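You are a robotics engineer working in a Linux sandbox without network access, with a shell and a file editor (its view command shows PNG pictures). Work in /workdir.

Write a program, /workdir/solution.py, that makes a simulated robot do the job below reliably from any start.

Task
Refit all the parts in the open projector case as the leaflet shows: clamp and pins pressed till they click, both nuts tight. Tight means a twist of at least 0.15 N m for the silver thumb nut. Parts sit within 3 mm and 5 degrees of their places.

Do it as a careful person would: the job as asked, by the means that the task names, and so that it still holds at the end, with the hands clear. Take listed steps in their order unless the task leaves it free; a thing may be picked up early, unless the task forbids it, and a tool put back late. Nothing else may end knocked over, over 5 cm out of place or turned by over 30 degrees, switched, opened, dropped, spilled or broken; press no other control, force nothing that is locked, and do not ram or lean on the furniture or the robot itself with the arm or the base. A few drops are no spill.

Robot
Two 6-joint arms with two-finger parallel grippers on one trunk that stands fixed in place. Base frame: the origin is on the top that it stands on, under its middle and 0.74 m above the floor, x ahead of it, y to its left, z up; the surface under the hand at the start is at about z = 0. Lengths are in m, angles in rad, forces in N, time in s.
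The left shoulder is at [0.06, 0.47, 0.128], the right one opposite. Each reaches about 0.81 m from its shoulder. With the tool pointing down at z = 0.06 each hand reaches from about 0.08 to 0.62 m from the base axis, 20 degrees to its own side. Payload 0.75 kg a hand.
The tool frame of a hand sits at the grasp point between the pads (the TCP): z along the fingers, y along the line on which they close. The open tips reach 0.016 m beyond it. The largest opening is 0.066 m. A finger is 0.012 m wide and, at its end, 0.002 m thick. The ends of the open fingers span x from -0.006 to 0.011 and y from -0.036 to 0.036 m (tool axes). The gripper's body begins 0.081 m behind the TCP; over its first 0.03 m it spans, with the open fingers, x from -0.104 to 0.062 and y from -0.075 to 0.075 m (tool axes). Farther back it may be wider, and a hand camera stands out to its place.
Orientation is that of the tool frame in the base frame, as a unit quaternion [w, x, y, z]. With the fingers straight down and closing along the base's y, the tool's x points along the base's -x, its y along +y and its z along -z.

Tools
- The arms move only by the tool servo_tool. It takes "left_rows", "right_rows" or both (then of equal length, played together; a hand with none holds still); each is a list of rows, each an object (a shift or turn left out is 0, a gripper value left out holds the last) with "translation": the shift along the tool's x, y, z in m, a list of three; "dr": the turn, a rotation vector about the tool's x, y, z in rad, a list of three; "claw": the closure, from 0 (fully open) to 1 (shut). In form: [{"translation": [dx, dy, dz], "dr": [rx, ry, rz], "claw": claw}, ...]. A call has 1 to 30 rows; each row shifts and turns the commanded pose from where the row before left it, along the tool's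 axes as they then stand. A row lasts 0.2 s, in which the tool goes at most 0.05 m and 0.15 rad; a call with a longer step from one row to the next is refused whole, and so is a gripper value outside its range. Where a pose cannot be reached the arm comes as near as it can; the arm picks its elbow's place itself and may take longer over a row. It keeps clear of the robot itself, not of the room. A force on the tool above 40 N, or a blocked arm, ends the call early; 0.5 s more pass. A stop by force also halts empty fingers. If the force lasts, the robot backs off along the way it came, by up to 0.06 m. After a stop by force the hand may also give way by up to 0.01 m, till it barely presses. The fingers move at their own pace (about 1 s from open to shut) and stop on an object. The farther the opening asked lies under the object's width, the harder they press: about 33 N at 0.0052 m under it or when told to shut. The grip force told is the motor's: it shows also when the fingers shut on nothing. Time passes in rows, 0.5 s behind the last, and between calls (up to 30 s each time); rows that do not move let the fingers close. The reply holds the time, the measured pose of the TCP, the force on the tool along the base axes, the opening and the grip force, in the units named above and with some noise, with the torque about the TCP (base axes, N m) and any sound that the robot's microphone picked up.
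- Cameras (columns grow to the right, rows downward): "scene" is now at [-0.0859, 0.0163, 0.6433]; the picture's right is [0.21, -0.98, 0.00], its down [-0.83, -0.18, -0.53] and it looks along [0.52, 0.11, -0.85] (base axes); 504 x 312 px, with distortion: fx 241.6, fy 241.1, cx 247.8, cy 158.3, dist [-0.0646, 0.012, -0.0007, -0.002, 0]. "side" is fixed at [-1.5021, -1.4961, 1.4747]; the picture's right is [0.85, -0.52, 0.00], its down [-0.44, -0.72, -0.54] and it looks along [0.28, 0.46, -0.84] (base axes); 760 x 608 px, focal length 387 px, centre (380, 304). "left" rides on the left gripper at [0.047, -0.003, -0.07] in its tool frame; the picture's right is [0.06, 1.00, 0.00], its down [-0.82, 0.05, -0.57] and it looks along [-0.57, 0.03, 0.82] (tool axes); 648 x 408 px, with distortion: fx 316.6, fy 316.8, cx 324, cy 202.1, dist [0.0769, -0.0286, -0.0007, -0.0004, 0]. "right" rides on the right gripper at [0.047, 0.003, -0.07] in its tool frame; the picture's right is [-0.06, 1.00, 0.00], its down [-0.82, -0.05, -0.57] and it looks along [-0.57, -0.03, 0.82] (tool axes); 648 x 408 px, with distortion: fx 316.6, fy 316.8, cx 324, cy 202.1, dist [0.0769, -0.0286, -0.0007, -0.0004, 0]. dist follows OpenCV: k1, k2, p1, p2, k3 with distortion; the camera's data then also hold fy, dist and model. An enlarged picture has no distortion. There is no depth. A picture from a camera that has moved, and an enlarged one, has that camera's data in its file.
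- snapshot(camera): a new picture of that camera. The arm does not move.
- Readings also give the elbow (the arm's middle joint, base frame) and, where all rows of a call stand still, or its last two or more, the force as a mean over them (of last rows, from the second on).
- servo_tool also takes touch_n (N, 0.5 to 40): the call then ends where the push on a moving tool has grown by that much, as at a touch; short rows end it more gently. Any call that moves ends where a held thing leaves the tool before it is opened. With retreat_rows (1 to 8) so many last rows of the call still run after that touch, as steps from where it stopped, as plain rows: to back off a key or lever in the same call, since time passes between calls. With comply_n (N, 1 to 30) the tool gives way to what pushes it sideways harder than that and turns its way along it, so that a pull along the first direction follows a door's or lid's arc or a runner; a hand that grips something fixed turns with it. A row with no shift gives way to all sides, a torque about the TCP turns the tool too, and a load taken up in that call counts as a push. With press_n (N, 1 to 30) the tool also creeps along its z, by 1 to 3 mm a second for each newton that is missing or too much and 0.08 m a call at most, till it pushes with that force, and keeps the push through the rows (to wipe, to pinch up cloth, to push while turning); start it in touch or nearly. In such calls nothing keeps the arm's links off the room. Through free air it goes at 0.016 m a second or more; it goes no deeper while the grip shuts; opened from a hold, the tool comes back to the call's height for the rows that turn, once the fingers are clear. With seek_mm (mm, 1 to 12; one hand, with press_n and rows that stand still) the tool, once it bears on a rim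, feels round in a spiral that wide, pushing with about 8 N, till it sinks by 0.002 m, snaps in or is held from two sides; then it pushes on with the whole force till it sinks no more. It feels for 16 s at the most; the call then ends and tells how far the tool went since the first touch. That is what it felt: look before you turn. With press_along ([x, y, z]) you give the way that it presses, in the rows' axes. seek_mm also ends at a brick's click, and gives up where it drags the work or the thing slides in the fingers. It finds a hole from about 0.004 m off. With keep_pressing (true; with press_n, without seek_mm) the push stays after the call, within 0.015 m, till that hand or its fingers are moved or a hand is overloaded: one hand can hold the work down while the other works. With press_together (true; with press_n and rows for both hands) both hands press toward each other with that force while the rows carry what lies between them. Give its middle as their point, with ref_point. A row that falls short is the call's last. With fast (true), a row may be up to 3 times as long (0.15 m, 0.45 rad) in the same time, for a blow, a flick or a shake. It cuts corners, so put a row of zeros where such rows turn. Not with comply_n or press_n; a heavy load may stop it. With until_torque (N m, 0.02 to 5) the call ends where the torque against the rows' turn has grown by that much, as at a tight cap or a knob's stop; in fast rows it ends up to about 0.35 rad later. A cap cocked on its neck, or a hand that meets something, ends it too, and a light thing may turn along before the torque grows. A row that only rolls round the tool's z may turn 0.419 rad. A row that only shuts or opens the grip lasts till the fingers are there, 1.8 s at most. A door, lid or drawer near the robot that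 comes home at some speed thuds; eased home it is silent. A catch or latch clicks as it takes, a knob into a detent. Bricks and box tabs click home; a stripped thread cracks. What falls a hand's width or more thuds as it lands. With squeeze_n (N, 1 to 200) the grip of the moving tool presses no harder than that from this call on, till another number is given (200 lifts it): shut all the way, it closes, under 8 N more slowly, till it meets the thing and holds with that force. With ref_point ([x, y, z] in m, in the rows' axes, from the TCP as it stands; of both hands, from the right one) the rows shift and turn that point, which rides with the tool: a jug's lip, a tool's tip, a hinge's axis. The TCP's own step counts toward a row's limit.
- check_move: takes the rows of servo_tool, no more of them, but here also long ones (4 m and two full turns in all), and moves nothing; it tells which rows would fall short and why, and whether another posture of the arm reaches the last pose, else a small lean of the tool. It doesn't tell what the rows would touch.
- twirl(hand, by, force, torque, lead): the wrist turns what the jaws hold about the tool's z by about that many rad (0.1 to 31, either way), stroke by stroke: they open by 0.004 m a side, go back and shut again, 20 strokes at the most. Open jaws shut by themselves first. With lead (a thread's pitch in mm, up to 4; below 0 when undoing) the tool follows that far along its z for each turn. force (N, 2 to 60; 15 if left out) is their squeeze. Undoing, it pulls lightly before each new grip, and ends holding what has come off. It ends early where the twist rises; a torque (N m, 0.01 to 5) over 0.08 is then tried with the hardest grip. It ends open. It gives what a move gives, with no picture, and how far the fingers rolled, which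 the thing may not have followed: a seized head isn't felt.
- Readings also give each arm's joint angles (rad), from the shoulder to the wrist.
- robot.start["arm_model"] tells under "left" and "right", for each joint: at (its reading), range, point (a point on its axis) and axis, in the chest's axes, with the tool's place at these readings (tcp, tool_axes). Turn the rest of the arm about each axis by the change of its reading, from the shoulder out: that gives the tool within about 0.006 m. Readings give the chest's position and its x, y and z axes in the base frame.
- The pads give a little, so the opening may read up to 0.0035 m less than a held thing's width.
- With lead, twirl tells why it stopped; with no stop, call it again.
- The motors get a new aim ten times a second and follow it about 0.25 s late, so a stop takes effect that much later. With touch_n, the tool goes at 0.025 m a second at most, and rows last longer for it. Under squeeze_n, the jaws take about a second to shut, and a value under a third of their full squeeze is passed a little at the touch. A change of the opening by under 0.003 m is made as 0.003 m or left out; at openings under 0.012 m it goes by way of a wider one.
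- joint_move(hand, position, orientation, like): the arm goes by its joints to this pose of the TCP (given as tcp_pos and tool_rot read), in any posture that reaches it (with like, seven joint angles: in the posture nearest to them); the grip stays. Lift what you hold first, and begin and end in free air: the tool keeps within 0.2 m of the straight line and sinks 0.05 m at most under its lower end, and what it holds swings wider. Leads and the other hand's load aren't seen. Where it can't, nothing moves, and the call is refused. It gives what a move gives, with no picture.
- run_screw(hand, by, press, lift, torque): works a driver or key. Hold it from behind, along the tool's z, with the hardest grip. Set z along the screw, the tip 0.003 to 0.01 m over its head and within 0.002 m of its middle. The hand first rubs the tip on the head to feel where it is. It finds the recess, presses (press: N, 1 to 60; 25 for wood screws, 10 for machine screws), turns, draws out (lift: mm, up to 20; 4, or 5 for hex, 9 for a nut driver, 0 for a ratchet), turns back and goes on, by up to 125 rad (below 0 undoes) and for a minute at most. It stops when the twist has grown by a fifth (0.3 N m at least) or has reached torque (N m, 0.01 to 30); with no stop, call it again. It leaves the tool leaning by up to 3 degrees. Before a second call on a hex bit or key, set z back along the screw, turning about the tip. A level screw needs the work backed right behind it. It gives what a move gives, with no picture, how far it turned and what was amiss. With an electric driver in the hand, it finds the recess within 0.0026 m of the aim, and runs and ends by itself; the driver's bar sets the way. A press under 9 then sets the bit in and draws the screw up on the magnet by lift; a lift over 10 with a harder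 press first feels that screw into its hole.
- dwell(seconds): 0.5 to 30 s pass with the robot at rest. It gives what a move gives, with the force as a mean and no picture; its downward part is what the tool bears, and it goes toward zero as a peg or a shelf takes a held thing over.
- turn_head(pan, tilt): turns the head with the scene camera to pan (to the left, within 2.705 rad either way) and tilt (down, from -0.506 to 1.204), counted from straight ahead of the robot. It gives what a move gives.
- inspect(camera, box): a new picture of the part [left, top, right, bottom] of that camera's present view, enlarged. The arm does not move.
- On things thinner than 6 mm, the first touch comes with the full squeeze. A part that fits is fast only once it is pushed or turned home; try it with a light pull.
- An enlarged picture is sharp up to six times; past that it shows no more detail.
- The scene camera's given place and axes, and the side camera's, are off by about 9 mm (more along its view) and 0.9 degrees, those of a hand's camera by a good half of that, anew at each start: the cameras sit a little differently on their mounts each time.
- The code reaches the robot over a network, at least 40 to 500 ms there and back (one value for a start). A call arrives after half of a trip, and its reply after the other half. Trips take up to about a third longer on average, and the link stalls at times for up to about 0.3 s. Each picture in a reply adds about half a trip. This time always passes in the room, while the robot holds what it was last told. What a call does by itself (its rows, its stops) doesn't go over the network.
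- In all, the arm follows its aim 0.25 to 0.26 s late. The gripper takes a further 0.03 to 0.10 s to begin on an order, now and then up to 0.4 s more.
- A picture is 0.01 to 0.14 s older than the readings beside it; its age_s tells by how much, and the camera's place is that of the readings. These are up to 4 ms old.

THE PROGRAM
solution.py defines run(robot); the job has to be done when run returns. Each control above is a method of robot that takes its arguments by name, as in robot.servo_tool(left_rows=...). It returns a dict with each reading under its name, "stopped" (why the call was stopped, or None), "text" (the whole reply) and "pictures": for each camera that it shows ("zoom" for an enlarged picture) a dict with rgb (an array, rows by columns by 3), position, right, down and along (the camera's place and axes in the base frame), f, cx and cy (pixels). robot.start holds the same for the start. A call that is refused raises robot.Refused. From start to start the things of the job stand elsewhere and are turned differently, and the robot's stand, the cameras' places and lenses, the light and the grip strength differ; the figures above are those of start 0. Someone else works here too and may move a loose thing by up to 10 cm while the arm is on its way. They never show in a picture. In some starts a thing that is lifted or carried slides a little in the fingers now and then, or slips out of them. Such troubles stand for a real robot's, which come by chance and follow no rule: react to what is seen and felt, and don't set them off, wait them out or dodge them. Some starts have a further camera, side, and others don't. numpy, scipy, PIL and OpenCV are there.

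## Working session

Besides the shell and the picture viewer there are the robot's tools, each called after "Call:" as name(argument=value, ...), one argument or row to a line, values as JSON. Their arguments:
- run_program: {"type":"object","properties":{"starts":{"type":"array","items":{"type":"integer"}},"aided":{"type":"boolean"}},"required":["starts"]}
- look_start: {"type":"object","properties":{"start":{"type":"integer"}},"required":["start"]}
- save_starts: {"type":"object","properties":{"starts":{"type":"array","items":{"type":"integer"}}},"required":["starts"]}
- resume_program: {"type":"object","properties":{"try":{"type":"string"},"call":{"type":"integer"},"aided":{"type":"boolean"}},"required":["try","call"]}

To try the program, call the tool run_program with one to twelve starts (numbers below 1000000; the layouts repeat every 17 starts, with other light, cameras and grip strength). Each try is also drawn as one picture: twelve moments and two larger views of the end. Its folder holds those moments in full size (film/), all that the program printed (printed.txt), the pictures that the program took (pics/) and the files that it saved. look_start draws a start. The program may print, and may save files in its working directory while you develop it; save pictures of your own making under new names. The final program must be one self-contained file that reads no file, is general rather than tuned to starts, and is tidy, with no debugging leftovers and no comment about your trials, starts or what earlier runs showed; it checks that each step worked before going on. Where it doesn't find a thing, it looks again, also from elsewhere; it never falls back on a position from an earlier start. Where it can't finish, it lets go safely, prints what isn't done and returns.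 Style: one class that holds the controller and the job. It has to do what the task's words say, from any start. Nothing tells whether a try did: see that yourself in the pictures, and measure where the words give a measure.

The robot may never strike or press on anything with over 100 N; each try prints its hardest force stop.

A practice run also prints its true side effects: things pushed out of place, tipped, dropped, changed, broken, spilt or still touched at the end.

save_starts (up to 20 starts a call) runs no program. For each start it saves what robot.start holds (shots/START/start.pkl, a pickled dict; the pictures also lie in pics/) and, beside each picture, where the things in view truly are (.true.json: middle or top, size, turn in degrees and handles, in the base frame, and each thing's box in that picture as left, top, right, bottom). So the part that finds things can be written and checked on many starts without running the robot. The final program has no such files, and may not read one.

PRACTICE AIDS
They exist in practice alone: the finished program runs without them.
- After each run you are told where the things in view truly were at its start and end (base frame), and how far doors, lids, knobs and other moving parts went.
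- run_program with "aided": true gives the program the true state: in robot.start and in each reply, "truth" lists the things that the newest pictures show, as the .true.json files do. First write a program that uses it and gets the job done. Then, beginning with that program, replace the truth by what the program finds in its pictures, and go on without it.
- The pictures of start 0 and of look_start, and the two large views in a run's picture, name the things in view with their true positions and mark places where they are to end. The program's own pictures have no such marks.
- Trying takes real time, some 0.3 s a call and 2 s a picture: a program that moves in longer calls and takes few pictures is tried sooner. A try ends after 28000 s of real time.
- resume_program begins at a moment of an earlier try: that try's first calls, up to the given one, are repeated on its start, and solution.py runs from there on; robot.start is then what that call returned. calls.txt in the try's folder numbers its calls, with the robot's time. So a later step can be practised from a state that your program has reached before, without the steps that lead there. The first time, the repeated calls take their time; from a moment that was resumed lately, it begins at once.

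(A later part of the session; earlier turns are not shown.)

```bash
cd /workdir/dev; ls; wc -l core.py; cat res.sh; cat make.py
```

```text
__pycache__
base.py
bundle.py
cal.py
casefit.pkl
casemodel.py
cnt.py
core.py
detect.py
dev2.py
e1.txt
e2.txt
e3.txt
ed.py
er.txt
fake.py
fz.py
geom.py
job1.py
job2.py
job3.py
job4.py
kin.py
make.py
mo.py
p1.py
p2.py
parts.py
pf.py
pf2.py
pm.py
res.sh
scenecam.pkl
scenery.py
st.py
sum.sh
sv.py
t1.py
t10.py
t11.py
t12.py
t13.py
t14.py
t15.py
t16.py
t17.py
t18.py
t19.py
t2.py
t20.py
t21.py
t22.py
t23.py
t24.py
t25.py
t26.py
t27.py
t28.py
t29.py
t3.py
t30.py
t31.py
t32.py
t33.py
t34.py
t35.py
t36.py
t37.py
t38.py
t39.py
t4.py
t40.py
t41.py
t42.py
t43.py
t44.py
t45.py
t46.py
t47.py
t48.py
t49.py
t5.py
t50.py
t51.py
t52.py
t53.py
t54.py
t55.py
t56.py
t57.py
t58.py
t59.py
t6.py
t60.py
t61.py
t62.py
t63.py
t7.py
t8.py
t9.py
tr.sh
trace.txt
tw.sh
views.py
vision.py
vision_old.py
2494 core.py
#!/bin/bash
# res.sh RUN_DIR:CALL ... : solution.py resumes from whichever of these states fits (E=e2 picks another main)
cd /workdir/dev; L=""; for a in "$@"; do f=/workdir/runs/${a%:*}/state_${a#*:}.pkl; ls $f >/dev/null || exit 1; L="$L $f"; done
sed "s#^RESUME = .*#RESUME = '$L'#" ${E:-e1}.txt > er.txt; python make.py er
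import re,sys
HEAD='''"""Refits the parts of an open projector case with two arms, going by the cameras alone."""
import heapq
import itertools
from contextlib import suppress
from functools import partial
from types import SimpleNamespace as Record

import cv2
import numpy as np
from scipy.spatial import ConvexHull, cKDTree
from scipy.spatial.transform import Rotation
'''
def source():
    out=HEAD
    for f in 'geom vision kin scenery parts detect job1 job2 job3 job4'.split():
        s=re.sub(r'^(from \S+ import .*|import \S+)\n','',open(f'/workdir/dev/{f}.py').read(),flags=re.M).strip('\n')
        out+=('\n' if s.startswith('    ') else '\n\n')+s+'\n'
    return out
if __name__=='__main__':
    s=source(); open('/workdir/dev/core.py','w').write(s)
    if len(sys.argv)>1: open('/workdir/solution.py','w').write(s if sys.argv[1]=='final' else s+'\n\n'+open('/workdir/dev/trace.txt').read()+open(f'/workdir/dev/{sys.argv[1]}.txt').read())
    print(len(s.splitlines()),'lines')
```

```bash
cd /workdir/dev; cat job1.py job2.py
```

```text
from detect import *
from kin import *


# ---------------------------------------------------------------- the controller and the job

DOWN = np.diag([-1.0, 1, -1, 1])
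OPEN, HOVER = 66.0, 55.0
FRICTION = np.radians([0.19, 0.76, 0.36, 0.17, 0.1, 0.1])
SAG = np.radians([0, 0.65, 0.3, 0, 0, 0])
STIFFNESS = np.array([77, 260, 227, 72, 85, 10])
NO_POINTS = np.zeros((0, 3))


class Trouble(Exception):
    """A step did not work. The job looks again and goes on from what it then finds."""


class Overload(Trouble):
    """An arm was stopped by the force on its tool."""


def camera_of(picture):
    u, _, v = np.linalg.svd(np.array([picture['right'], picture['down'], picture['along']]).T)
    return pose(u @ v, np.array(picture['position']) * 1000)


def tool_of(reading, hand):
    rotation = Rotation.from_quat(np.roll(reading[f'{hand}_tool_rot'], -1)).as_matrix()
    return pose(rotation, np.array(reading[f'{hand}_tcp_pos']) * 1000)


def thing_of(shape, T=None, spacing=5.0):
    model = build(shape)
    return Thing(model=model, cloud=cloud_of(model, spacing), solid=solid_of(shape), T=T)


def levelled(T, height):
    return shift(*T[:2, 3], height) @ turn('z', np.degrees(np.arctan2(T[1, 0], T[0, 0])))


def within(points, corners, margin):
    """The points that lie near the upright box around some corners."""
    low, high = corners.min(0) - margin, corners.max(0) + margin
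    for axis in (2, 1, 0):
        points = points[(points[:, axis] > low[axis]) & (points[:, axis] < high[axis])]
    return points


def paced(length, pace):
    """How far along a way each row ends: starting gently, at most `pace` a row, and ending more gently still."""
    ends, step = [length], min(2.0, pace / 3)
    while ends[-1] - step > 0.3 * step:
        ends.append(ends[-1] - step)
        step = min(pace, step + max(1.5, 0.45 * step), 6 + 0.5 * ends[-1])
    return np.array(ends[::-1])


class Refitter:
    """Refits the projector's parts. Lengths are in mm, and all poses in the base frame unless said otherwise."""

    def __init__(self, robot):
        self.robot, self.random = robot, np.random.default_rng(1)
        self.parts = catalogue()
        self.case, self.leaflet = thing_of(case_shape()), thing_of(leaflet_shape(), spacing=12)
        self.rack, self.mat = thing_of(rack_shape()), thing_of(mat_shape())
        self.finger, self.palm = thing_of(finger_shape(), spacing=3), thing_of(palm_shape(), spacing=10)
        self.palm.box = np.array(list(itertools.product((-104, 64), (-75, 75), (-225, 17))))
        self.other_finger = build(mirrored(finger_shape(), 'y')[len(finger_shape()):])
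        self.arms = [self.new_arm(hand) for hand in ('left', 'right')]
        self.fixtures = [thing_of(pole_shape(), np.eye(4), 12)] + [arm.foot for arm in self.arms]
        self.trunk = thing_of(rod(50, 0, 165, DARK, sides=12), spacing=10).cloud
        self.walls, self.strange, self.phantoms, self.heard = [], NO_POINTS, [], ''
        self.scene, self.overview, self.casts = None, None, dict.fromkeys(('scene', 'left', 'right'), 1.0)
        self.note(robot.start)

    def new_arm(self, hand):
        start = self.robot.start
        arm = Thing(**vars(arm_of(start['arm_model'][hand], np.array(start['chest position']))))
        arm.hand, arm.command = hand, tool_of(start, hand)
        arm.mount = inverse(arm.command) @ camera_of(start['pictures'][hand])
        arm.errors, arm.covariance, arm.sightings = np.zeros(len(ERRORS)), np.diag(ERRORS ** 2), []
        arm.limbs = [thing_of(shape, spacing=14) for shape in link_shapes(arm)]
        arm.foot = thing_of(foot_shape(), shift(*arm.shoulder[:2], 0), 8)
        arm.sag, arm.friction, arm.sense = SAG.copy(), FRICTION.copy(), np.zeros(6)
        arm.part, arm.hold, arm.mishaps, arm.reversals = None, None, 0, np.zeros(6)
        return arm

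    def other(self, arm):
        return self.arms[arm is self.arms[0]]

    def call(self, control, **arguments):
        reply = getattr(self.robot, control)(**arguments)
        self.heard += str(reply.get('heard', ''))
        if 'time_s' in reply:
            self.note(reply)
        return reply

    def note(self, reading):
        for arm in self.arms:
            arm.angles = [float(value) for value in reading[f'{arm.hand}_joint angles']]
            angles = np.array(arm.angles)[arm.used]
            finer = joints_for(arm, tool_of(reading, arm.hand), angles)
            arm.q = angles if finer is None or np.abs(finer - angles).max() > 0.02 else finer
            arm.gap = reading[f'{arm.hand}_finger_gap'] * 1000
            if arm.part:
                arm.part.T = tool_at(arm, arm.q) @ arm.hold

    # ------------------------------------------------------------ looking

    def snap(self, camera, T, points=None):
        """A picture from a camera that stands at T, enlarged around the points if there are any."""
        lens = self.robot.start['pictures'][camera]
        size = np.array(lens['rgb'].shape[1::-1])
        low, high = np.zeros(2), size
        if points is not None:
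            p = apply(inverse(T), points)
            p = np.clip(p[:, :2] / np.maximum(p[:, 2:], 1), -1.4, 1.4)
            squared = (p ** 2).sum(1, keepdims=True)
            k1, k2 = lens.get('dist', (0, 0))[:2]
            uv = p * (1 + k1 * squared + k2 * squared ** 2) * lens['f'] + (lens['cx'], lens['cy'])
            share = np.clip(((np.ptp(uv, axis=0) + 16) / size).max(), 1 / 6 if camera == 'scene' else 0.4, 1)
            low = np.clip((uv.min(0) + uv.max(0) - size * share) / 2, 0, size * (1 - share))
            high = low + size * share
        picture = self.call('inspect', camera=camera, box=[int(v) for v in (*low, *high)])['pictures']['zoom']
        centre = (picture['cx'] - 0.5, picture['cy'] - 0.5)
        view = make_view(picture['rgb'], picture['f'], centre, T, self.casts[camera])
        self.casts[camera] = view.cast
        return view

    def hand_view(self, arm, points=None):
        view = self.snap(arm.hand, tool_at(arm, arm.q) @ mount_of(arm), points)
        view.arm = arm
        return view

    def scene_view(self, points):
        return self.snap('scene', self.scene, points)

    def whole_view(self):
        """A sharp picture of all that the scene camera sees."""
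        height, width = self.robot.start['pictures']['scene']['rgb'].shape[:2]
        boxes = [(0, 0, width, height)] + [(i * width // 4, j * height // 4, (i + 1) * width // 4, (j + 1) * height // 4)
                                           for j in range(4) for i in range(4)]
        whole, *tiles = [self.call('inspect', camera='scene', box=list(b))['pictures']['zoom'] for b in boxes]
        view = make_view(*mosaic(whole, tiles), camera_of(whole) if self.scene is None else self.scene)
        self.casts['scene'] = view.cast
        return view

    def fingers(self, T, gap):
        return [(self.finger.model, T @ shift(0, gap / 2, 0)), (self.other_finger, T @ shift(0, -gap / 2, 0))]

    def limbs(self, arm, q):
        """An arm's limbs and palm with their poses."""
        frames = [nudge(arm.errors[12:18]) @ T for T in links(arm, true_joints(arm, q))]
        return list(zip(arm.limbs, frames)) + [(self.palm, frames[5])]

    def drawing(self, view, without=()):
        """All known things that may hide something in a view."""
        things = [self.case, self.leaflet, *self.fixtures]
        shown = [(thing.model, thing.T) for thing in things if thing.T is not None and thing not in without]
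        shown += [(part.kind.model, part.T) for part in self.parts if part.T is not None and part not in without]
        for arm in self.arms:
            shown += self.fingers(tool_at(arm, arm.q), arm.gap)
            if view.arm is not arm:
                shown += [(limb.model, T) for limb, T in self.limbs(arm, arm.q)]
        return render(view, shown)

    def wanted(self, view, under):
        """Where a view shows something on the table that is not known yet."""
        mats = [(mat.model, mat.T) for mat in (self.rack, self.mat) if mat.T is not None]
        return unexplained(view, render(view, mats, under)) & self.on_table(ground_of(view), -25)

    def on_table(self, points, margin=0):
        inside = (points[..., 0] > -60) & (np.linalg.norm(points, axis=-1) < 1000) & (points[..., 1] > -620)
        for normal, offset in self.walls:
            inside &= points @ normal < offset - margin
        return inside

    def support(self, point):
        """The height of the flat surface under a point."""
        for thing in (self.case, self.mat, self.rack):
            if thing.T is not None and (np.abs(apply(inverse(thing.T), point)) < thing.model.corners.max(0))[:2].all():
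                return FLOOR
        return 0.0

    # ------------------------------------------------------------ taking stock

    def survey(self):
        """Finds the case, the walls, the parts and whatever else stands in the way."""
        for pan, tilt in ((0.2, 0.95), (0.45, 0.9), (-0.1, 0.9)):
            self.call('turn_head', pan=pan, tilt=tilt)
            view = self.whole_view()
            if self.take_stock(view):
                return
        raise Trouble('the case is not to be seen')

    def take_stock(self, view):
        under = self.drawing(view)
        found = find_board(view, self.case.model, FLOOR, self.wanted(view, under), under, doubt=16)
        if not found or found[0].quality < 0.4:
            return False
        seen = judge(view, self.case.model, found[0].T, spread((10, 10, 15), 1.5), under, (12, 8, 5, 3)).T
        self.case.T = levelled(seen, FLOOR)
        self.scene = view.T = self.case.T @ inverse(seen) @ view.T
        self.overview, self.walls = view, walls_in(view)
        under = self.drawing(view)
        found = find_board(view, self.leaflet.model, 0, unexplained(view, under), under, facing=50)
        self.leaflet.T = next((f.T for f in sorted(found, key=lambda f: -f.quality * f.share) if f.quality > 0.3), None)
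        self.find_parts(view, [part for part in self.parts if part.kind.entry > 20], 0)
        self.find_mats(view)
        for part in self.parts:
            part.T = None
        for effort in (0, 1):
            self.find_parts(view, self.parts, effort)
        self.mark_strange(view)
        return True

    def find_mats(self, view):
        """Finds the rack by the plates that stand in it, and the flat mat."""
        under, guesses = self.drawing(view), []
        for part in [part for part in self.parts if part.T is not None][:3]:
            guesses += [levelled(part.T, FLOOR) @ turn('z', yaw) @ shift(x, y, 0)
                        for yaw in (0, 180) for x in (-66, -22, 22, 66) for y in (44.5, -41.3)]
        guesses.sort(key=lambda T: -colour_match(view, self.rack.model, T, under)[0])
        found = best_fits(view, self.rack.model, [(0, T) for T in guesses], under, 4, (4, 4, 2), (0.5, 0.5, 3))
        if found and found[0].quality > 0.2:
            self.rack.T = levelled(found[0].T, FLOOR)
        found = find_board(view, self.mat.model, FLOOR, self.wanted(view, under), under)
        if found and found[0].quality > 0.3:
            self.mat.T = levelled(fit([view], self.mat.model, found[0].T, spread((5, 5, 0.3), (0.1, 0.1, 1)), (5, 3),
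                                      [under], levelled(found[0].T, FLOOR)).T, FLOOR)

    def find_parts(self, view, parts, effort):
        """Looks in a view for those of the parts whose place is not known: with effort 0 as they usually lie,
        with 1 also leaning, with 2 also fallen over, with 3 in any posture."""
        parts = [part for part in parts if part.T is None]
        if not parts:
            return
        under = self.drawing(view)
        wanted, offers = self.wanted(view, under) & (ground_of(view)[..., 1] > -470), []
        for kind in dict.fromkeys(part.kind for part in parts):
            rests = kind.rests if effort == 2 else kind.rests[:1]
            if effort and not kind.round:
                rests = rests + [leaning(kind.model, rest, axis, degrees) for rest in rests[:2] for axis in 'xy'
                                 for degrees in (-14, 14)]
            if effort == 3:
                rests = [leaning(kind.model, pose(R), 'x', 0) for R in Rotation.random(80, self.random).as_matrix()]
            tries = search(view, kind.model, turned_rests(kind.model, rests, kind.symmetries),
                           spots_of(view, wanted, kind.cue, 24), 24, kind.grain)
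            tries = [(score, self.raised(view, kind, T)) for score, T in tries]
            offers += [(kind, found) for found in best_fits(view, kind.model, tries, under, 12, 5, 7)
                       if found.quality > 0.25]
        offers.sort(key=lambda offer: -offer[1].quality * offer[1].count ** 0.3)
        for kind, found in offers:
            part = next((part for part in parts if part.kind is kind and part.T is None), None)
            if part and self.possible(kind, found.T):
                found = judge(view, kind.model, found.T, spread(2, 3), under, (4, 3))
                shown = silhouette(view, kind.model, found.T)
                if found.quality > (0.36 if effort else 0.48) and found.share > 0.3 \
                        and wanted[shown].sum() > 0.25 * found.share * shown.sum():
                    found = self.rested(view, kind, found, under)
                    part.T, part.quality = found.T, found.quality
                    under, wanted = render(view, [(kind.model, part.T)], under), wanted & ~shown

    def raised(self, view, kind, T):
        """A pose on the table, moved toward the camera till it rests on what lies there."""
        middle = apply(T, kind.model.middle)
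        return shift(*(view.T[:3, 3] - middle) * self.support(middle) / (view.T[2, 3] - middle[2])) @ T

    def possible(self, kind, T):
        """Whether a part may lie so: not within another thing, nor where it was twice looked for in vain."""
        middle = apply(T, kind.model.middle)
        if sum(other is kind and np.linalg.norm(middle - place) < 10 for other, place in self.phantoms) > 1:
            return False
        cloud = apply(T, kind.cloud)
        return self.on_table(middle) and middle[1] > -480 and -16 < cloud[:, 2].min() < 75 and all(
            distance(part.kind.solid, apply(inverse(part.T), cloud), 1) > -4
            and distance(kind.solid, apply(inverse(T) @ part.T, part.kind.cloud), 1) > -4
            for part in self.parts if part.T is not None)

    def rested(self, view, kind, found, under):
        """A fit, made again with the part flat on its support if the view allows that."""
        middle = apply(found.T, kind.model.middle)
        for rest in kind.rests:
            ups = [S[:3, :3] @ rest[2, :3] for S in kind.symmetries]
            up = found.T[:3, :3] @ max(ups, key=lambda u: found.T[2, :3] @ u)
            if up[2] > 0.975:
                sideways = up @ found.T[:3, 2] if kind.round else 0
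                up = up if not kind.round or abs(sideways) > 0.9 else \
                    unit(Z + (sideways - found.T[2, 2]) * found.T[:3, 2])
< truncated lines 291-372 >
...  """Joint readings along a free way to the goal."""
        points = self.obstacles(arm=self.other(arm))

        def room(q):
            return self.room(arm, q, arm.gap, points, 18, load=True)

        def span(a, b):
            return np.linalg.norm((b - a) * (480, 480, 380, 200, 240, 130))

        def free(a, b):
            length = span(a, b)
            ends, count = (0.7 * room(a) - 1, 0.7 * room(b) - 1), int(length / 22) + 2
            shares = sorted(np.arange(1, count) / count, key=lambda s: abs(s - 0.5))
            return all(room(a + (b - a) * s) >= min(16, ends[0] + 0.08 * s * length, ends[1] + 0.08 * (1 - s) * length)
                       for s in shares)

        def higher(q, lift):
            T = tool_at(arm, q)
            inward = unit((arm.shoulder - T[:3, 3]) * (1, 1, 0))
            options = [self.reach(arm, shift(*(Z + pull * inward) * lift) @ T, q, 0.03) for pull in (0, 0.5, 1.2)]
            return max([option for option in options if option is not None] + [q], key=room)

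        def grown(tree, q):
            """Joins joint readings to one of the chains in a tree, and gives the longer chain or None."""
            chains = sorted(tree, key=lambda chain: span(chain[-1], q) + 0.5 * sum(map(span, chain, chain[1:])))
            chain = next((chain + [q] for chain in chains[:3] if free(chain[-1], q)), None)
            tree += [chain] * bool(chain)
            return chain

        def shortened(stops):
            if len(stops) < 3:
                return stops[1:]
            k = next((k for k in range(len(stops) - 1, 1, -1) if free(stops[0], stops[k])), 1)
            return [stops[k]] + shortened(stops[k:])

        if free(arm.q, goal):
            return [goal]
        trees = [[arm.q]], [[goal]]
        for lift in (30, 60, 100, 160):
            out, home = grown(trees[0], higher(arm.q, lift)), grown(trees[1], higher(goal, lift))
            if out and home and free(out[-1], home[-1]):
                return out[1:] + home[::-1]
        for attempt in range(900):
            near = trees[attempt % 2][self.random.integers(len(trees[attempt % 2]))][-1]
            q = near + (goal - arm.q) * self.random.uniform(0, 0.6) * (-1) ** attempt
            q = q + self.random.normal(0, (0.3, 0.3, 0.3, 0.2, 0.3, 0.8)) * self.random.uniform(0.2, 1.3)
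            q = self.reach(arm, tool_at(arm, q), q)
            if q is not None and room(q) >= 16:
                out, home = (grown(tree, q) for tree in trees)
                if out and home:
                    return shortened(out + home[-2::-1])
        raise Trouble(f'the {arm.hand} arm finds no free way')

    # ------------------------------------------------------------ moving

    def run_through(self, arm, path, free=True, **options):
        """Plays one row for each of the joint readings in a path. The command leads each joint by its friction
        and its sag; both are learnt from the moves that end in free air."""
        commands, start, turning, before = [arm.command], arm.q, arm.q, arm.sense
        for q in path:
            moving = np.abs(q - turning) > np.where((q - turning) * arm.sense > 0, 0, 0.0014)
            arm.sense, turning = np.where(moving, np.sign(q - turning), arm.sense), np.where(moving, q, turning)
            aim = np.clip(turning - arm.sag + arm.friction * arm.sense, *arm.limits.T)
            commands.append(links(arm, aim)[5])
        rows = []
        for a, b in zip(commands, commands[1:]):
            step = step_of(inverse(a) @ b)
            count = int(max(np.linalg.norm(step[:3]) / 49, np.linalg.norm(step[3:]) / 0.147)) + 1
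            part_turn = rotation_of(step[3:] / count)
            rows += [{'translation': (np.linalg.matrix_power(part_turn.T, k) @ step[:3] / count / 1000).tolist(),
                      'dr': (step[3:] / count).tolist()} for k in range(count)]
        arm.command = commands[-1]
        for first in range(0, len(rows), 30):
            reply = self.servo(arm, rows[first:first + 30], **options)
        if free:
            small, reversed_ = np.abs(turning - start).max() < 0.15, before * arm.sense < 0
            if small:
                arm.reversals = np.minimum(arm.reversals + reversed_, 12)
                overshoot = (arm.q - turning) * arm.sense * reversed_
                arm.friction = np.clip(arm.friction - overshoot / (arm.reversals + 4), 0.3 * FRICTION, 2.2 * FRICTION)
            arm.sag = arm.sag + (arm.q - aim + arm.friction * arm.sense - arm.sag) * (0.7 if small else 1)
            arm.sag = np.clip(arm.sag, SAG - 0.07, SAG + 0.07)
        return reply

    def relax(self, arm):
        """Takes the lead off an arm's command, so that the joints do not creep on while it stands."""
        arm.sense = np.zeros(6)
        self.run_through(arm, [arm.q], free=False)

    def servo(self, arm, rows, **options):
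        reply = self.call('servo_tool', **{f'{arm.hand}_rows': rows}, **options)
        if reply['stopped']:
            self.lose_track(arm)
            if not ('until_torque' in options and ('torque' in reply['stopped'] or 'twist' in reply['stopped'])):
                trouble = Overload if 'passed its limit' in reply['stopped'] else Trouble
                raise trouble(f'the {arm.hand} arm was stopped: {reply["stopped"]}')
        return reply

    def roll(self, arm, by, pace, **options):
        """Turns the last joint alone, to the right as seen along the fingers."""
        count = int(abs(by) / pace) + 1
        for first in range(0, count, 30):
            rows = [{'dr': [0.0, 0.0, float(by / count)]}] * min(30, count - first)
            arm.command = arm.command @ turn('z', np.degrees(by / count * len(rows)))
            reply = self.servo(arm, rows, **options)
            if reply['stopped']:
                break
        return reply

    def bear_down(self, arm, T, force, point):
        """Presses straight down with a point of the tool, which stays over its place at T. Each joint's command
        leads by what its share of the load needs, so that no force goes sideways."""
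        q = self.reach(arm, shift(0, 0, -self.miss(arm, T, point)[2]) @ T, arm.q, 0)
        if q is None:
            raise Trouble(f'the {arm.hand} arm cannot press here')
        push = -force * T[2, :3]
        torques = jacobian(arm, q).T @ np.r_[push, np.cross(point, push)] / 1000
        return self.run_through(arm, [q + torques / STIFFNESS], free=False)

    def lose_track(self, arm):
        """After a call that has set the arm's command by itself."""
        arm.command, arm.sag, arm.sense = links(arm, arm.q)[5], np.zeros(6), np.zeros(6)

    def regain_track(self, arm):
        """Sets the arm's command outright, for rows only add to it, and one that falls short leaves it unknown."""
        T = links(arm, arm.q - SAG)[5]
        try:
            self.call('joint_move', hand=arm.hand, position=(T[:3, 3] / 1000).tolist(), like=arm.angles,
                      orientation=np.roll(Rotation.from_matrix(T[:3, :3]).as_quat(), 1).tolist())
            arm.command, arm.sag, arm.sense = T, SAG.copy(), np.zeros(6)
        except self.robot.Refused:
            pass

    def travel(self, arm, goal):
        """Takes an arm through free air to joint readings."""
        if goal is None:
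            raise Trouble(f'the {arm.hand} arm cannot reach there')
        self.regain_track(arm)
        stops = [arm.q] + self.way(arm, goal)
        dense = np.concatenate([np.linspace(a, b, 24, endpoint=False) for a, b in zip(stops, stops[1:])] + [[goal]])
        poses = [links(arm, q)[5] for q in dense]
        lengths = [max(np.linalg.norm(a[:3, 3] - b[:3, 3]), 5.4 * angle(a, b)) + 1e-6 for a, b in zip(poses, poses[1:])]
        along = np.r_[0, np.cumsum(lengths)]
        self.run_through(arm, np.array([np.interp(paced(along[-1], 42), along, joint) for joint in dense.T]).T)
        if np.abs(arm.q - goal).max() > 0.14:
            raise Trouble(f'the {arm.hand} arm has fallen short')

    def slide(self, arm, T, pace=7.0, free=True, early=0.6, **options):
        """Takes the tool to T in a straight line; what it has to do sideways is done in the early share of it."""
        start = tool_at(arm, arm.q)
        way, twist = T[:3, 3] - start[:3, 3], vector_of(start[:3, :3].T @ T[:3, :3])
        length, q, path = max(np.linalg.norm(way), 200 * np.linalg.norm(twist), 0.1), arm.q, []
        main = max((Z, T[:3, 2]), key=lambda axis: abs(way @ axis))
        for share in paced(length, pace) / length:
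            soon = min(1.0, share / early)
            place = start[:3, 3] + way * soon + main * (way @ main) * (share - soon)
            q = self.reach(arm, pose(start[:3, :3] @ rotation_of(twist * soon), place), q, 0.0)
            if q is None:
                raise Trouble(f'the {arm.hand} arm cannot go on in a line')
            path.append(q)
        return self.run_through(arm, path, free, **options)

    def miss(self, arm, T, point=TIP):
        """How far a point of the tool is from where it would be with the tool at T."""
        return apply(T, point) - apply(tool_at(arm, arm.q), point)

    def settle(self, arm, T, tolerance, point=TIP, pace=7.0):
        """Takes the tool to T through free air, till a point of it is that near sideways."""
        self.slide(arm, T, pace)
        for _ in range(4):
            miss = self.miss(arm, T, point)
            if np.hypot(*miss[:2]) < tolerance and abs(miss[2]) < 4:
                return
            self.slide(arm, shift(0, 0, -miss[2] if abs(miss[2]) < 4 else 0) @ T, pace)

    def open_to(self, arm, gap):
        if abs(gap - arm.gap) > 1.5:
            self.servo(arm, [{'claw': float(np.clip(1 - gap / OPEN, 0, 1))}])

    def parking(self, arm):
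        return self.reach(arm, shift(300, np.sign(arm.shoulder[1]) * 435, 300) @ DOWN)

    def park(self, arm):
        if np.abs(arm.q - self.parking(arm)).max() > 0.15:
            self.travel(arm, self.parking(arm))

    # ------------------------------------------------------------ getting to know the arms

    def calibrate_arm(self, arm):
        """Learns where a hand's camera sits, from its fingers, and the arm's errors, from views of the case."""
        self.park(self.other(arm))
        points, views = self.obstacles(arm=self.other(arm)), []
        for _ in range(2500):
            q = self.viewpoint(arm, apply(self.case.T, (*self.random.uniform(-90, 90, 2), 0)), (170, 480), 50)
            if q is not None and len(views) < 60 and self.in_sight(arm, q, apply(self.case.T, self.case.cloud[::40])) > 0.55 \
                    and self.room(arm, q, OPEN, points, 55) >= 55:
                views.append(q)
        mounted = False
        while views and not (mounted and len(arm.sightings) >= 11):
            weight = np.linalg.inv(spread(0.6, 0.15))
            gains = [np.linalg.slogdet(np.eye(6) + weight @ H @ arm.covariance @ H.T)[1] - 0.25 * np.abs(q - arm.q).sum()
                     for q in views for H in [camera_slopes(arm, q)[1]]]
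            self.travel(arm, views.pop(int(np.argmax(gains))))
            mounted = mounted or self.sight_fingers(arm)
            self.sight_case(self.hand_view(arm))
        if not mounted or len(arm.sightings) < 6:
            raise Trouble(f'the {arm.hand} camera does not make out the case')
        arm.foot.T = nudge(arm.errors[12:18]) @ shift(*arm.shoulder[:2], 0)

    def viewpoint(self, arm, target, distances, slant):
        """Joint readings from which the hand's camera looks at a point, chosen at random; None if out of reach."""
        lean = self.random.uniform(-slant, slant, 2) * (0.7, 1)
        R = turn('z', self.random.uniform(0, 360)) @ DOWN @ turn('y', lean[1] + 12) @ turn('x', lean[0])
        camera = R @ mount_of(arm)
        eye = target - self.random.uniform(*distances) * camera[:3, :3] @ unit((0, -0.2, 1))
        return self.reach(arm, shift(*(eye - camera[:3, 3])) @ R)

    def in_sight(self, arm, q, points):
        """The share of points that lie in the view of the hand's camera."""
        p = apply(inverse(tool_at(arm, q) @ mount_of(arm)), points)
        return np.mean((np.abs(p[:, 0]) < 0.95 * p[:, 2]) & (np.abs(p[:, 1] + 0.1 * p[:, 2]) < 0.5 * p[:, 2]))

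    def sight_fingers(self, arm):
        """Learns where a hand's camera sits from two views of its fingers. Tells whether they were made out."""
        views, models = [], []
        for gap in (36, 60):
            self.open_to(arm, gap)
            views.append(self.snap(arm.hand, arm.mount))
            models.append(build(mirrored(moved(finger_shape(-30)[:3], shift(0, arm.gap / 2, 0)), 'y'), 0.4))
        self.open_to(arm, OPEN)
        steps = np.array(list(itertools.product(*[np.arange(-14, 14.1, 1.4)] * 2, range(-27, 28, 3))))
        starts = [arm.mount @ shift(*-step) @ inverse(arm.mount) for step in search_eye(views, models, steps)[:8]]
        fits = max(([fit([view], model, T, spread(10, 0.7), (10, 6, 4, 3), expected=np.eye(4), rough=0.1)
                     for view, model in zip(views, models)] for T in starts), key=lambda pair: sum(f.score for f in pair))
        if min(found.score for found in fits) < 0.42:
            return False
        for found in fits:
            A = adjoint(inverse(arm.mount) @ found.T)
            arm.sightings.append((None, inverse(found.T) @ arm.mount,
                                  A @ found.covariance @ A.T + spread((0.2, 0.2, 0.7), 0.3)))
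        calibrate(arm)
        return True

    def sight_case(self, view):
        """Fits the case in a hand's view and learns from it. Gives the case's pose as that arm has it, or None."""
        arm, model, T = view.arm, self.case.model, self.case.T
        under, H = self.drawing(view, [self.case]), camera_slopes(arm, arm.q)[1]
        A = adjoint(inverse(T) @ view.T)
        covariance = A @ (H @ arm.covariance @ H.T + spread(0.8, 0.3)) @ A.T
        line = outline(view, model, T, under, gap=20)
        if len(line.uv) < 20:
            return None
        J = slopes(view, T, line.points, line.across)
        doubt, tries = np.sqrt(np.mean(((J @ covariance) * J).sum(1))), [T]
        if doubt > 5:
            rests = [shift(0, 0, z) @ T @ turn('z', a) for z in (-16, 0, 16) for a in range(-8, 9, 2)]
            middle = pixels(view, apply(T, [model.middle]))
            tries += [guess for _, guess in search(view, model, rests, middle, min(3 * doubt, 90))[:3]]
        found = max((fit([view], model, guess, covariance, (16, 10, 6, 4) if doubt > 5 else (10, 5, 4), [under], T, 5)
                     for guess in tries), key=lambda f: f.score)
        if found.score < 0.42:
            return None
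        A, seen = adjoint(inverse(view.T) @ found.T), inverse(found.T) @ view.T
        arm.sightings.append((arm.q, T @ seen, A @ found.covariance @ A.T + spread(0.35, 0.12)))
        calibrate(arm)
        view.T = tool_at(arm, arm.q) @ mount_of(arm)
        return view.T @ inverse(seen)
```

```bash
cd /workdir/dev; cat job3.py
```

```text
    # ------------------------------------------------------------ planning

    def grasps(self, kind, steps):
        """The ways to hold a kind of part, each with the tool's pose in the part's frame. The hand comes from so many
        directions around each grip's line."""
        if steps not in kind.grasps:
            grasps, turns = kind.grasps.setdefault(steps, []), np.array(kind.symmetries)
            for (middle, axis, width, past, cost), k, side in itertools.product(kind.grips, range(steps), (1, -1)):
                along = rotation_of(axis * k * 2 * np.pi / steps) @ (Y if axis is Z else -Z)
                R = np.c_[np.cross(side * axis, along), side * axis, along]
                T = pose(R, middle + past * along - R @ (TIP * (0, 1, 1) if kind.fixing == 'thread' else TIP))
                if any(np.abs(turns @ T - other.T).max((1, 2)).min() < 0.1 for other in grasps):
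                    continue
                if all(self.hand_room(T @ shift(0, 0, -back), width + 2.5, kind.cloud, 1) > 0.3 for back in (0, 9, 20)):
                    grasps.append(Thing(T=T, middle=np.array(middle, float), axis=axis, width=width, cost=cost))
        return kind.grasps[steps]

    def stance(self, arm, grasp, poses, points, taking, lift=HOVER):
        """The best way for an arm to take a part from, or leave it in, one of several poses; None if there is none."""
        options = []
        for P in poses:
            T = P @ grasp.T
            q = self.reach(arm, T) if T[2, 2] < -0.52 and abs(T[2, 1]) < 0.5 else None
            if q is not None:
                cost = 7 * (1 + T[2, 2]) + 5 * T[2, 1] ** 2 + 4 * max(0, 0.9 - q[2]) + 0.04 * q[5] ** 2
                options.append((cost, P, T, q))
        best = None
        for cost, P, T, q in sorted(options, key=lambda option: option[0]):
            if best and cost + 1 > best.cost:
                break
            backs = [T @ shift(0, 0, -back) for back in (14, 32, HOVER)] if taking else []
            ups = [shift(0, 0, up) @ T for up in (10, 24, 42, lift)]
            joints = [self.reach(arm, each, q, 0.06) for each in backs + ups]
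            if any(each is None for each in joints):
                continue
            for slack in (15, 8) if taking else (7,):
                gap, room = float(np.clip(grasp.width + slack, 13, OPEN)), 12
                for each in [q] + joints:
                    room = self.room(arm, each, gap, points, room) if room > 1.5 else room
                total = cost + grasp.cost + 12 / max(room, 0.1) + 1.5 * (taking and slack < 15)
                if not taking:
                    total += 2 * (1 - min(1, 3 * self.in_sight(arm, joints[1], apply(self.case.T, self.case.cloud[::40]))))
                if room > 1.5 and (best is None or total < best.cost):
                    best = Record(cost=total, arm=arm, grasp=grasp, P=P, T=T, gap=gap, lift=lift)
        return best

    def seat(self, arm, grasp, part, points):
        """The best stance for putting a part in its place."""
        if part.kind.fixing == 'thread' and abs(grasp.T[2, 2]) < 0.985:
            return None
        place = self.case.T @ part.place
        cloud = apply(place, part.kind.cloud)
        lift = max(within(points, np.r_[cloud, cloud + 70 * Z], 12)[:, 2].max() + 12 - cloud[:, 2].min(), 42)
        step = self.stance(arm, grasp, [place @ S for S in part.kind.symmetries], points, False, lift)
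        if step and part.kind.fixing:
            step.cost += 40 * (1 + step.T[2, 2])
        return step

    def free_spots(self, part, points):
        """A few places to put a part down: where both arms get at it, and near to where it is."""
        grid = np.array(list(itertools.product(range(100, 600, 15), range(-330, 560, 15), [0])), float)
        room = cKDTree(thinned(points[points[:, 2] < 90], 4)[:, :2]).query(grid[:, :2])[0]
        room -= np.linalg.norm(np.ptp(apply(part.kind.rests[0], part.kind.model.corners), axis=0)[:2]) / 2
        cramp = 250 / np.clip(room, 0.1, 45) + 1e4 * ((room < 3) | ~self.on_table(grid, 90))
        far = np.max([np.linalg.norm(grid[:, :2] - arm.shoulder[:2], axis=1) for arm in self.arms], axis=0)
        spots = []
        for cost in [np.maximum(far, 520) / 3] * 4 + [np.linalg.norm(grid - part.T[:3, 3], axis=1) / 6]:
            taken = sum(1e4 * (np.linalg.norm(grid - spot, axis=1) < 45) for spot in spots)
            if (cramp + taken).min() < 1e4:
                spots.append(grid[(cost + cramp + taken).argmin()])
        return spots

    def laying(self, arm, grasp, kind, spot, points):
        """The best stance for putting a part down at a spot."""
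        rest = shift(*-apply(kind.rests[0], kind.model.middle) * (1, 1, 0)) @ kind.rests[0]
        S = min(kind.symmetries, key=lambda S: (rest @ S @ grasp.T)[2, 2])
        return self.stance(arm, grasp, [shift(*spot) @ turn('z', a) @ rest @ S for a in range(0, 360, 30)], points, False)

    def shedding(self, arm, points):
        """A stance for putting the held part down just as it hangs; None if there is none."""
        lowest = apply(DOWN, np.r_[apply(arm.hold, arm.part.kind.model.corners), [TIP]])[:, 2].min()
        poses = [shift(*spot - lowest * Z) @ turn('z', a) @ DOWN @ arm.hold
                 for spot in self.free_spots(arm.part, points) for a in range(0, 360, 45)]
        step = self.stance(arm, self.held(arm), poses, points, False)
        if step:
            step.action = self.put_down
        return step

    def meeting(self, giver, grasp, other, kind, points):
        """The best way for the other arm to take a part over, with the grasp `other`; None if there is none."""
        taker, gaps = self.other(giver), [float(np.clip(g.width + 11, 13, OPEN)) for g in (grasp, other)]
        options = sorted(kind.symmetries, key=lambda S: abs(grasp.T[:3, 2] @ S[:3, :3] @ other.T[:3, 2] + 0.2))
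        for S in options[:12]:
            tools, room = (grasp.T, S @ other.T), 7
            if tools[0][:3, 2] @ tools[1][:3, 2] > 0.1:
                continue
            for k, back in itertools.product((1, 0), (0, 12, 30)):
                still = apply(tools[1 - k], self.hand_cloud((other, grasp)[k].width))
                room = self.hand_room(tools[k] @ shift(0, 0, -back), gaps[k], still, room) if room > 2 else room
            if room <= 2:
                continue
            left, right = (T[:3, 2] for T in tools[::1 if giver is self.arms[0] else -1])
            across = unit(right - left)
            up = -unit(left + right) if left @ right > -0.99 else tools[0][:3, 0]
            facing = pose(np.array([np.cross(across, up), across, up])) @ shift(*-(tools[0] + tools[1])[:3, 3] / 2)
            for cost, place in self.meeting_places():
                P = place @ facing
                joints = [self.reach(arm, P @ T @ shift(0, 0, -back), margin=0.13)
                          for arm, T in zip((giver, taker), tools) for back in (0, HOVER)]
                if all(q is not None for q in joints) and all(self.room(arm, q, OPEN, points, 22) >= 22 for arm, q in
                                                              zip((giver, giver, taker, taker), joints)):
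                    return Record(cost=cost + other.cost + 14 / room, arm=taker, grasp=other, P=P @ S, gap=gaps[1],
                                  T=P @ tools[1], giving=P @ tools[0], release=gaps[0])
        return None

    def meeting_places(self):
        """Where two hands may meet, the best first: low, and not over the case."""
        places = []
        for x, y, z, pitch in itertools.product((200, 280, 360), (0, -70, 70), (95, 150), (0, 30, -30, 60, -60)):
            outside = (np.abs(apply(inverse(self.case.T), (x, y, 0)))[:2] - (160, 118)).max()
            cost = z / 80 + abs(y) / 150 + abs(pitch) / 40 + max(0, 45 - outside) / 25
            places.append((cost, shift(x, y, z) @ turn('y', pitch)))
        return sorted(places, key=lambda place: place[0])

    def shifts(self, part, points):
        """The moves over the table that take a part to more open or nearer ground, the best first."""
        cloud, middle, tree = apply(part.T, part.kind.cloud), apply(part.T, part.kind.model.middle), cKDTree(points)

        def room(move):
            return tree.query(cloud + move, distance_upper_bound=30)[0].min()

        def drawback(move):
            far = min(np.linalg.norm((middle + move - arm.shoulder)[:2]) for arm in self.arms)
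            return max(far - 560, 0) / 8 + 150 / np.clip(room(move), 1, 30)

        def graspable(move, yaw):
            poses = [shift(*middle + move) @ turn('z', yaw) @ shift(*-middle) @ part.T @ S for S in part.kind.symmetries]
            return any(self.stance(arm, grasp, poses, points, True)
                       for arm in self.arms for grasp in self.grasps(part.kind, 16))

        moves = [length * turn('z', a)[:3, 0] for a in range(0, 360, 20) for length in (40, 70, 100)]
        moves = [move for move in moves if self.on_table(middle + move, 60) and drawback(move) < drawback(0) - 2
                 and all(room(move * share / 12) >= min(4, 0.8 * room(0)) for share in range(1, 12))]
        return sorted(moves, key=lambda move: (-sum(graspable(move, yaw) for yaw in (-25, 0, 25)), drawback(move)))

    def pinches(self, T, cloud):
        """Poses near T in which the open hand comes down around some of the points and gets them when it shuts."""
        poses = [shift(*short * unit(T[:3, 2] * (-1, -1, 0)) + up * Z) @ T @ shift(0, side, 0)
                 for side in (0, -15, 15, -30, 30) for short in (-6, 2, 12, 24) for up in (0, 3, 6)]
        return [each for each in poses if self.hand_room(each @ shift(0, 0, -7), 2, cloud, 1) < 0
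                and all(self.hand_room(shift(0, 0, up) @ each, OPEN, cloud, 3) >= 3 for up in (0, 10, 25))]

    def shifting(self, part, points):
        """A way to move a part that cannot be grasped where it lies: pinched anyhow, or else pushed by the shut
        fingers. None if there is none."""
        cloud, middle, stances = apply(part.T, part.kind.cloud), apply(part.T, part.kind.model.middle), []
        over = shift(0, 0, cloud[:, 2].max() + 30)

        def clear(arm, gap, *poses):
            joints = (self.reach(arm, T, margin=0.06) for T in poses)
            return all(q is not None and self.room(arm, q, gap, points, 3) >= 3 for q in joints)

        for tilt, arm in itertools.product((1, 25, 40, 45, 48, 51, 54), self.arms):
            T = turn('z', np.degrees(np.arctan2(*(middle - arm.shoulder)[1::-1]))) @ turn('y', -tilt) @ DOWN @ shift(*-TIP)
            T = shift(*middle[:2], self.support(middle) + 4 - apply(T, self.finger.model.corners)[:, 2].min()) @ T
            if clear(arm, 40, over @ T):
                stances.append((arm, T, [P for P in self.pinches(T, cloud) if clear(arm, OPEN, P, over @ P)][:1]))
        for move in self.shifts(part, points) if stances else ():
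            ways = [(arm, T, OPEN, start, start) for arm, T, starts in stances for start in starts]
            for arm, T, _ in stances:
                behind = [shift(*-back * unit(move)) @ T for back in range(0, 90, 3)]
                rooms = np.array([self.hand_room(each, 0, cloud, 8) for each in behind[:-1]])
                ways.append((arm, T, 0, *[behind[np.flatnonzero(rooms < least).max(initial=0) + 1] for least in (8, 0)]))
            for arm, T, gap, start, touch in ways:
                end = shift(*move) @ touch
                if clear(arm, gap, start, over @ start, shift(*move / 2) @ touch, end, over @ end):
                    return Record(action=self.shift_aside, arm=arm, T=T, gap=gap, start=start, end=end, over=over)
        return None

    def plan(self, part):
        """The next step with a part; None if there is none."""
        points = self.obstacles([part])
        holder = next((arm for arm in self.arms if arm.part is part), None)
        if holder:
            step = self.shedding(holder, points) if holder.mishaps > 1 else None
            if step:
                return step
            step = self.seat(holder, self.held(holder), part, points)
            if step:
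                step.action = self.fit_in
                return step
        for steps in (32,) if part.kind.fixing == 'click' else (16, 32):
            step = self.route(part, holder, self.grasps(part.kind, steps), points)
            if step:
                return step
        return self.shedding(holder, points) if holder else self.shifting(part, points)

    def held(self, arm):
        """The grasp with which an arm holds its part."""
        return Thing(T=inverse(arm.hold), width=arm.width, cost=0)

    def route(self, part, holder, grasps, points):
        """The first of the cheapest steps that bring a part into a grasp in which it can be fitted, or None."""
        kind, states = part.kind, list(itertools.product(self.arms, grasps))
        seats = {state: self.seat(*state, part, points) for state in states}
        if not any(seats.values()):
            return None
        least = min(seat.cost for seat in seats.values() if seat)
        spots, queue, order, closed = self.free_spots(part, points), [], itertools.count(), set()

        def offer(cost, state, first, action=None, check=None):
            rest = seats[state].cost if seats.get(state) else least + 3 + 9 * (len(state) == 2)
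            heapq.heappush(queue, (cost + rest + 2 * bool(check), next(order), cost, state, first, action, check))

        lying_at = {('start',): part.T}
        offer(0, (holder, self.held(holder)) if holder else ('start',), None)
        while queue:
            _, _, cost, state, first, action, check = heapq.heappop(queue)
            if state in closed:
                continue
            if check:
                step = check()
                if step:
                    step.action = action
                    lying_at.setdefault(state, step.P)
                    offer(cost + step.cost, state, first or step)
                continue
            closed.add(state)
            if seats.get(state):
                return first
            if len(state) == 1:
                poses = [lying_at[state] @ S for S in kind.symmetries]
                for each in states:
                    offer(cost, each, first, self.pick_up, partial(self.stance, *each, poses, points, True))
                continue
            for k, spot in enumerate(spots):
                offer(cost + 5 + k, (k,), first, self.put_down, partial(self.laying, *state, kind, spot, points))
            for grasp in grasps:
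                offer(cost + 12, (self.other(state[0]), grasp), first, self.hand_over,
                      partial(self.meeting, *state, grasp, kind, points))
        return None
```

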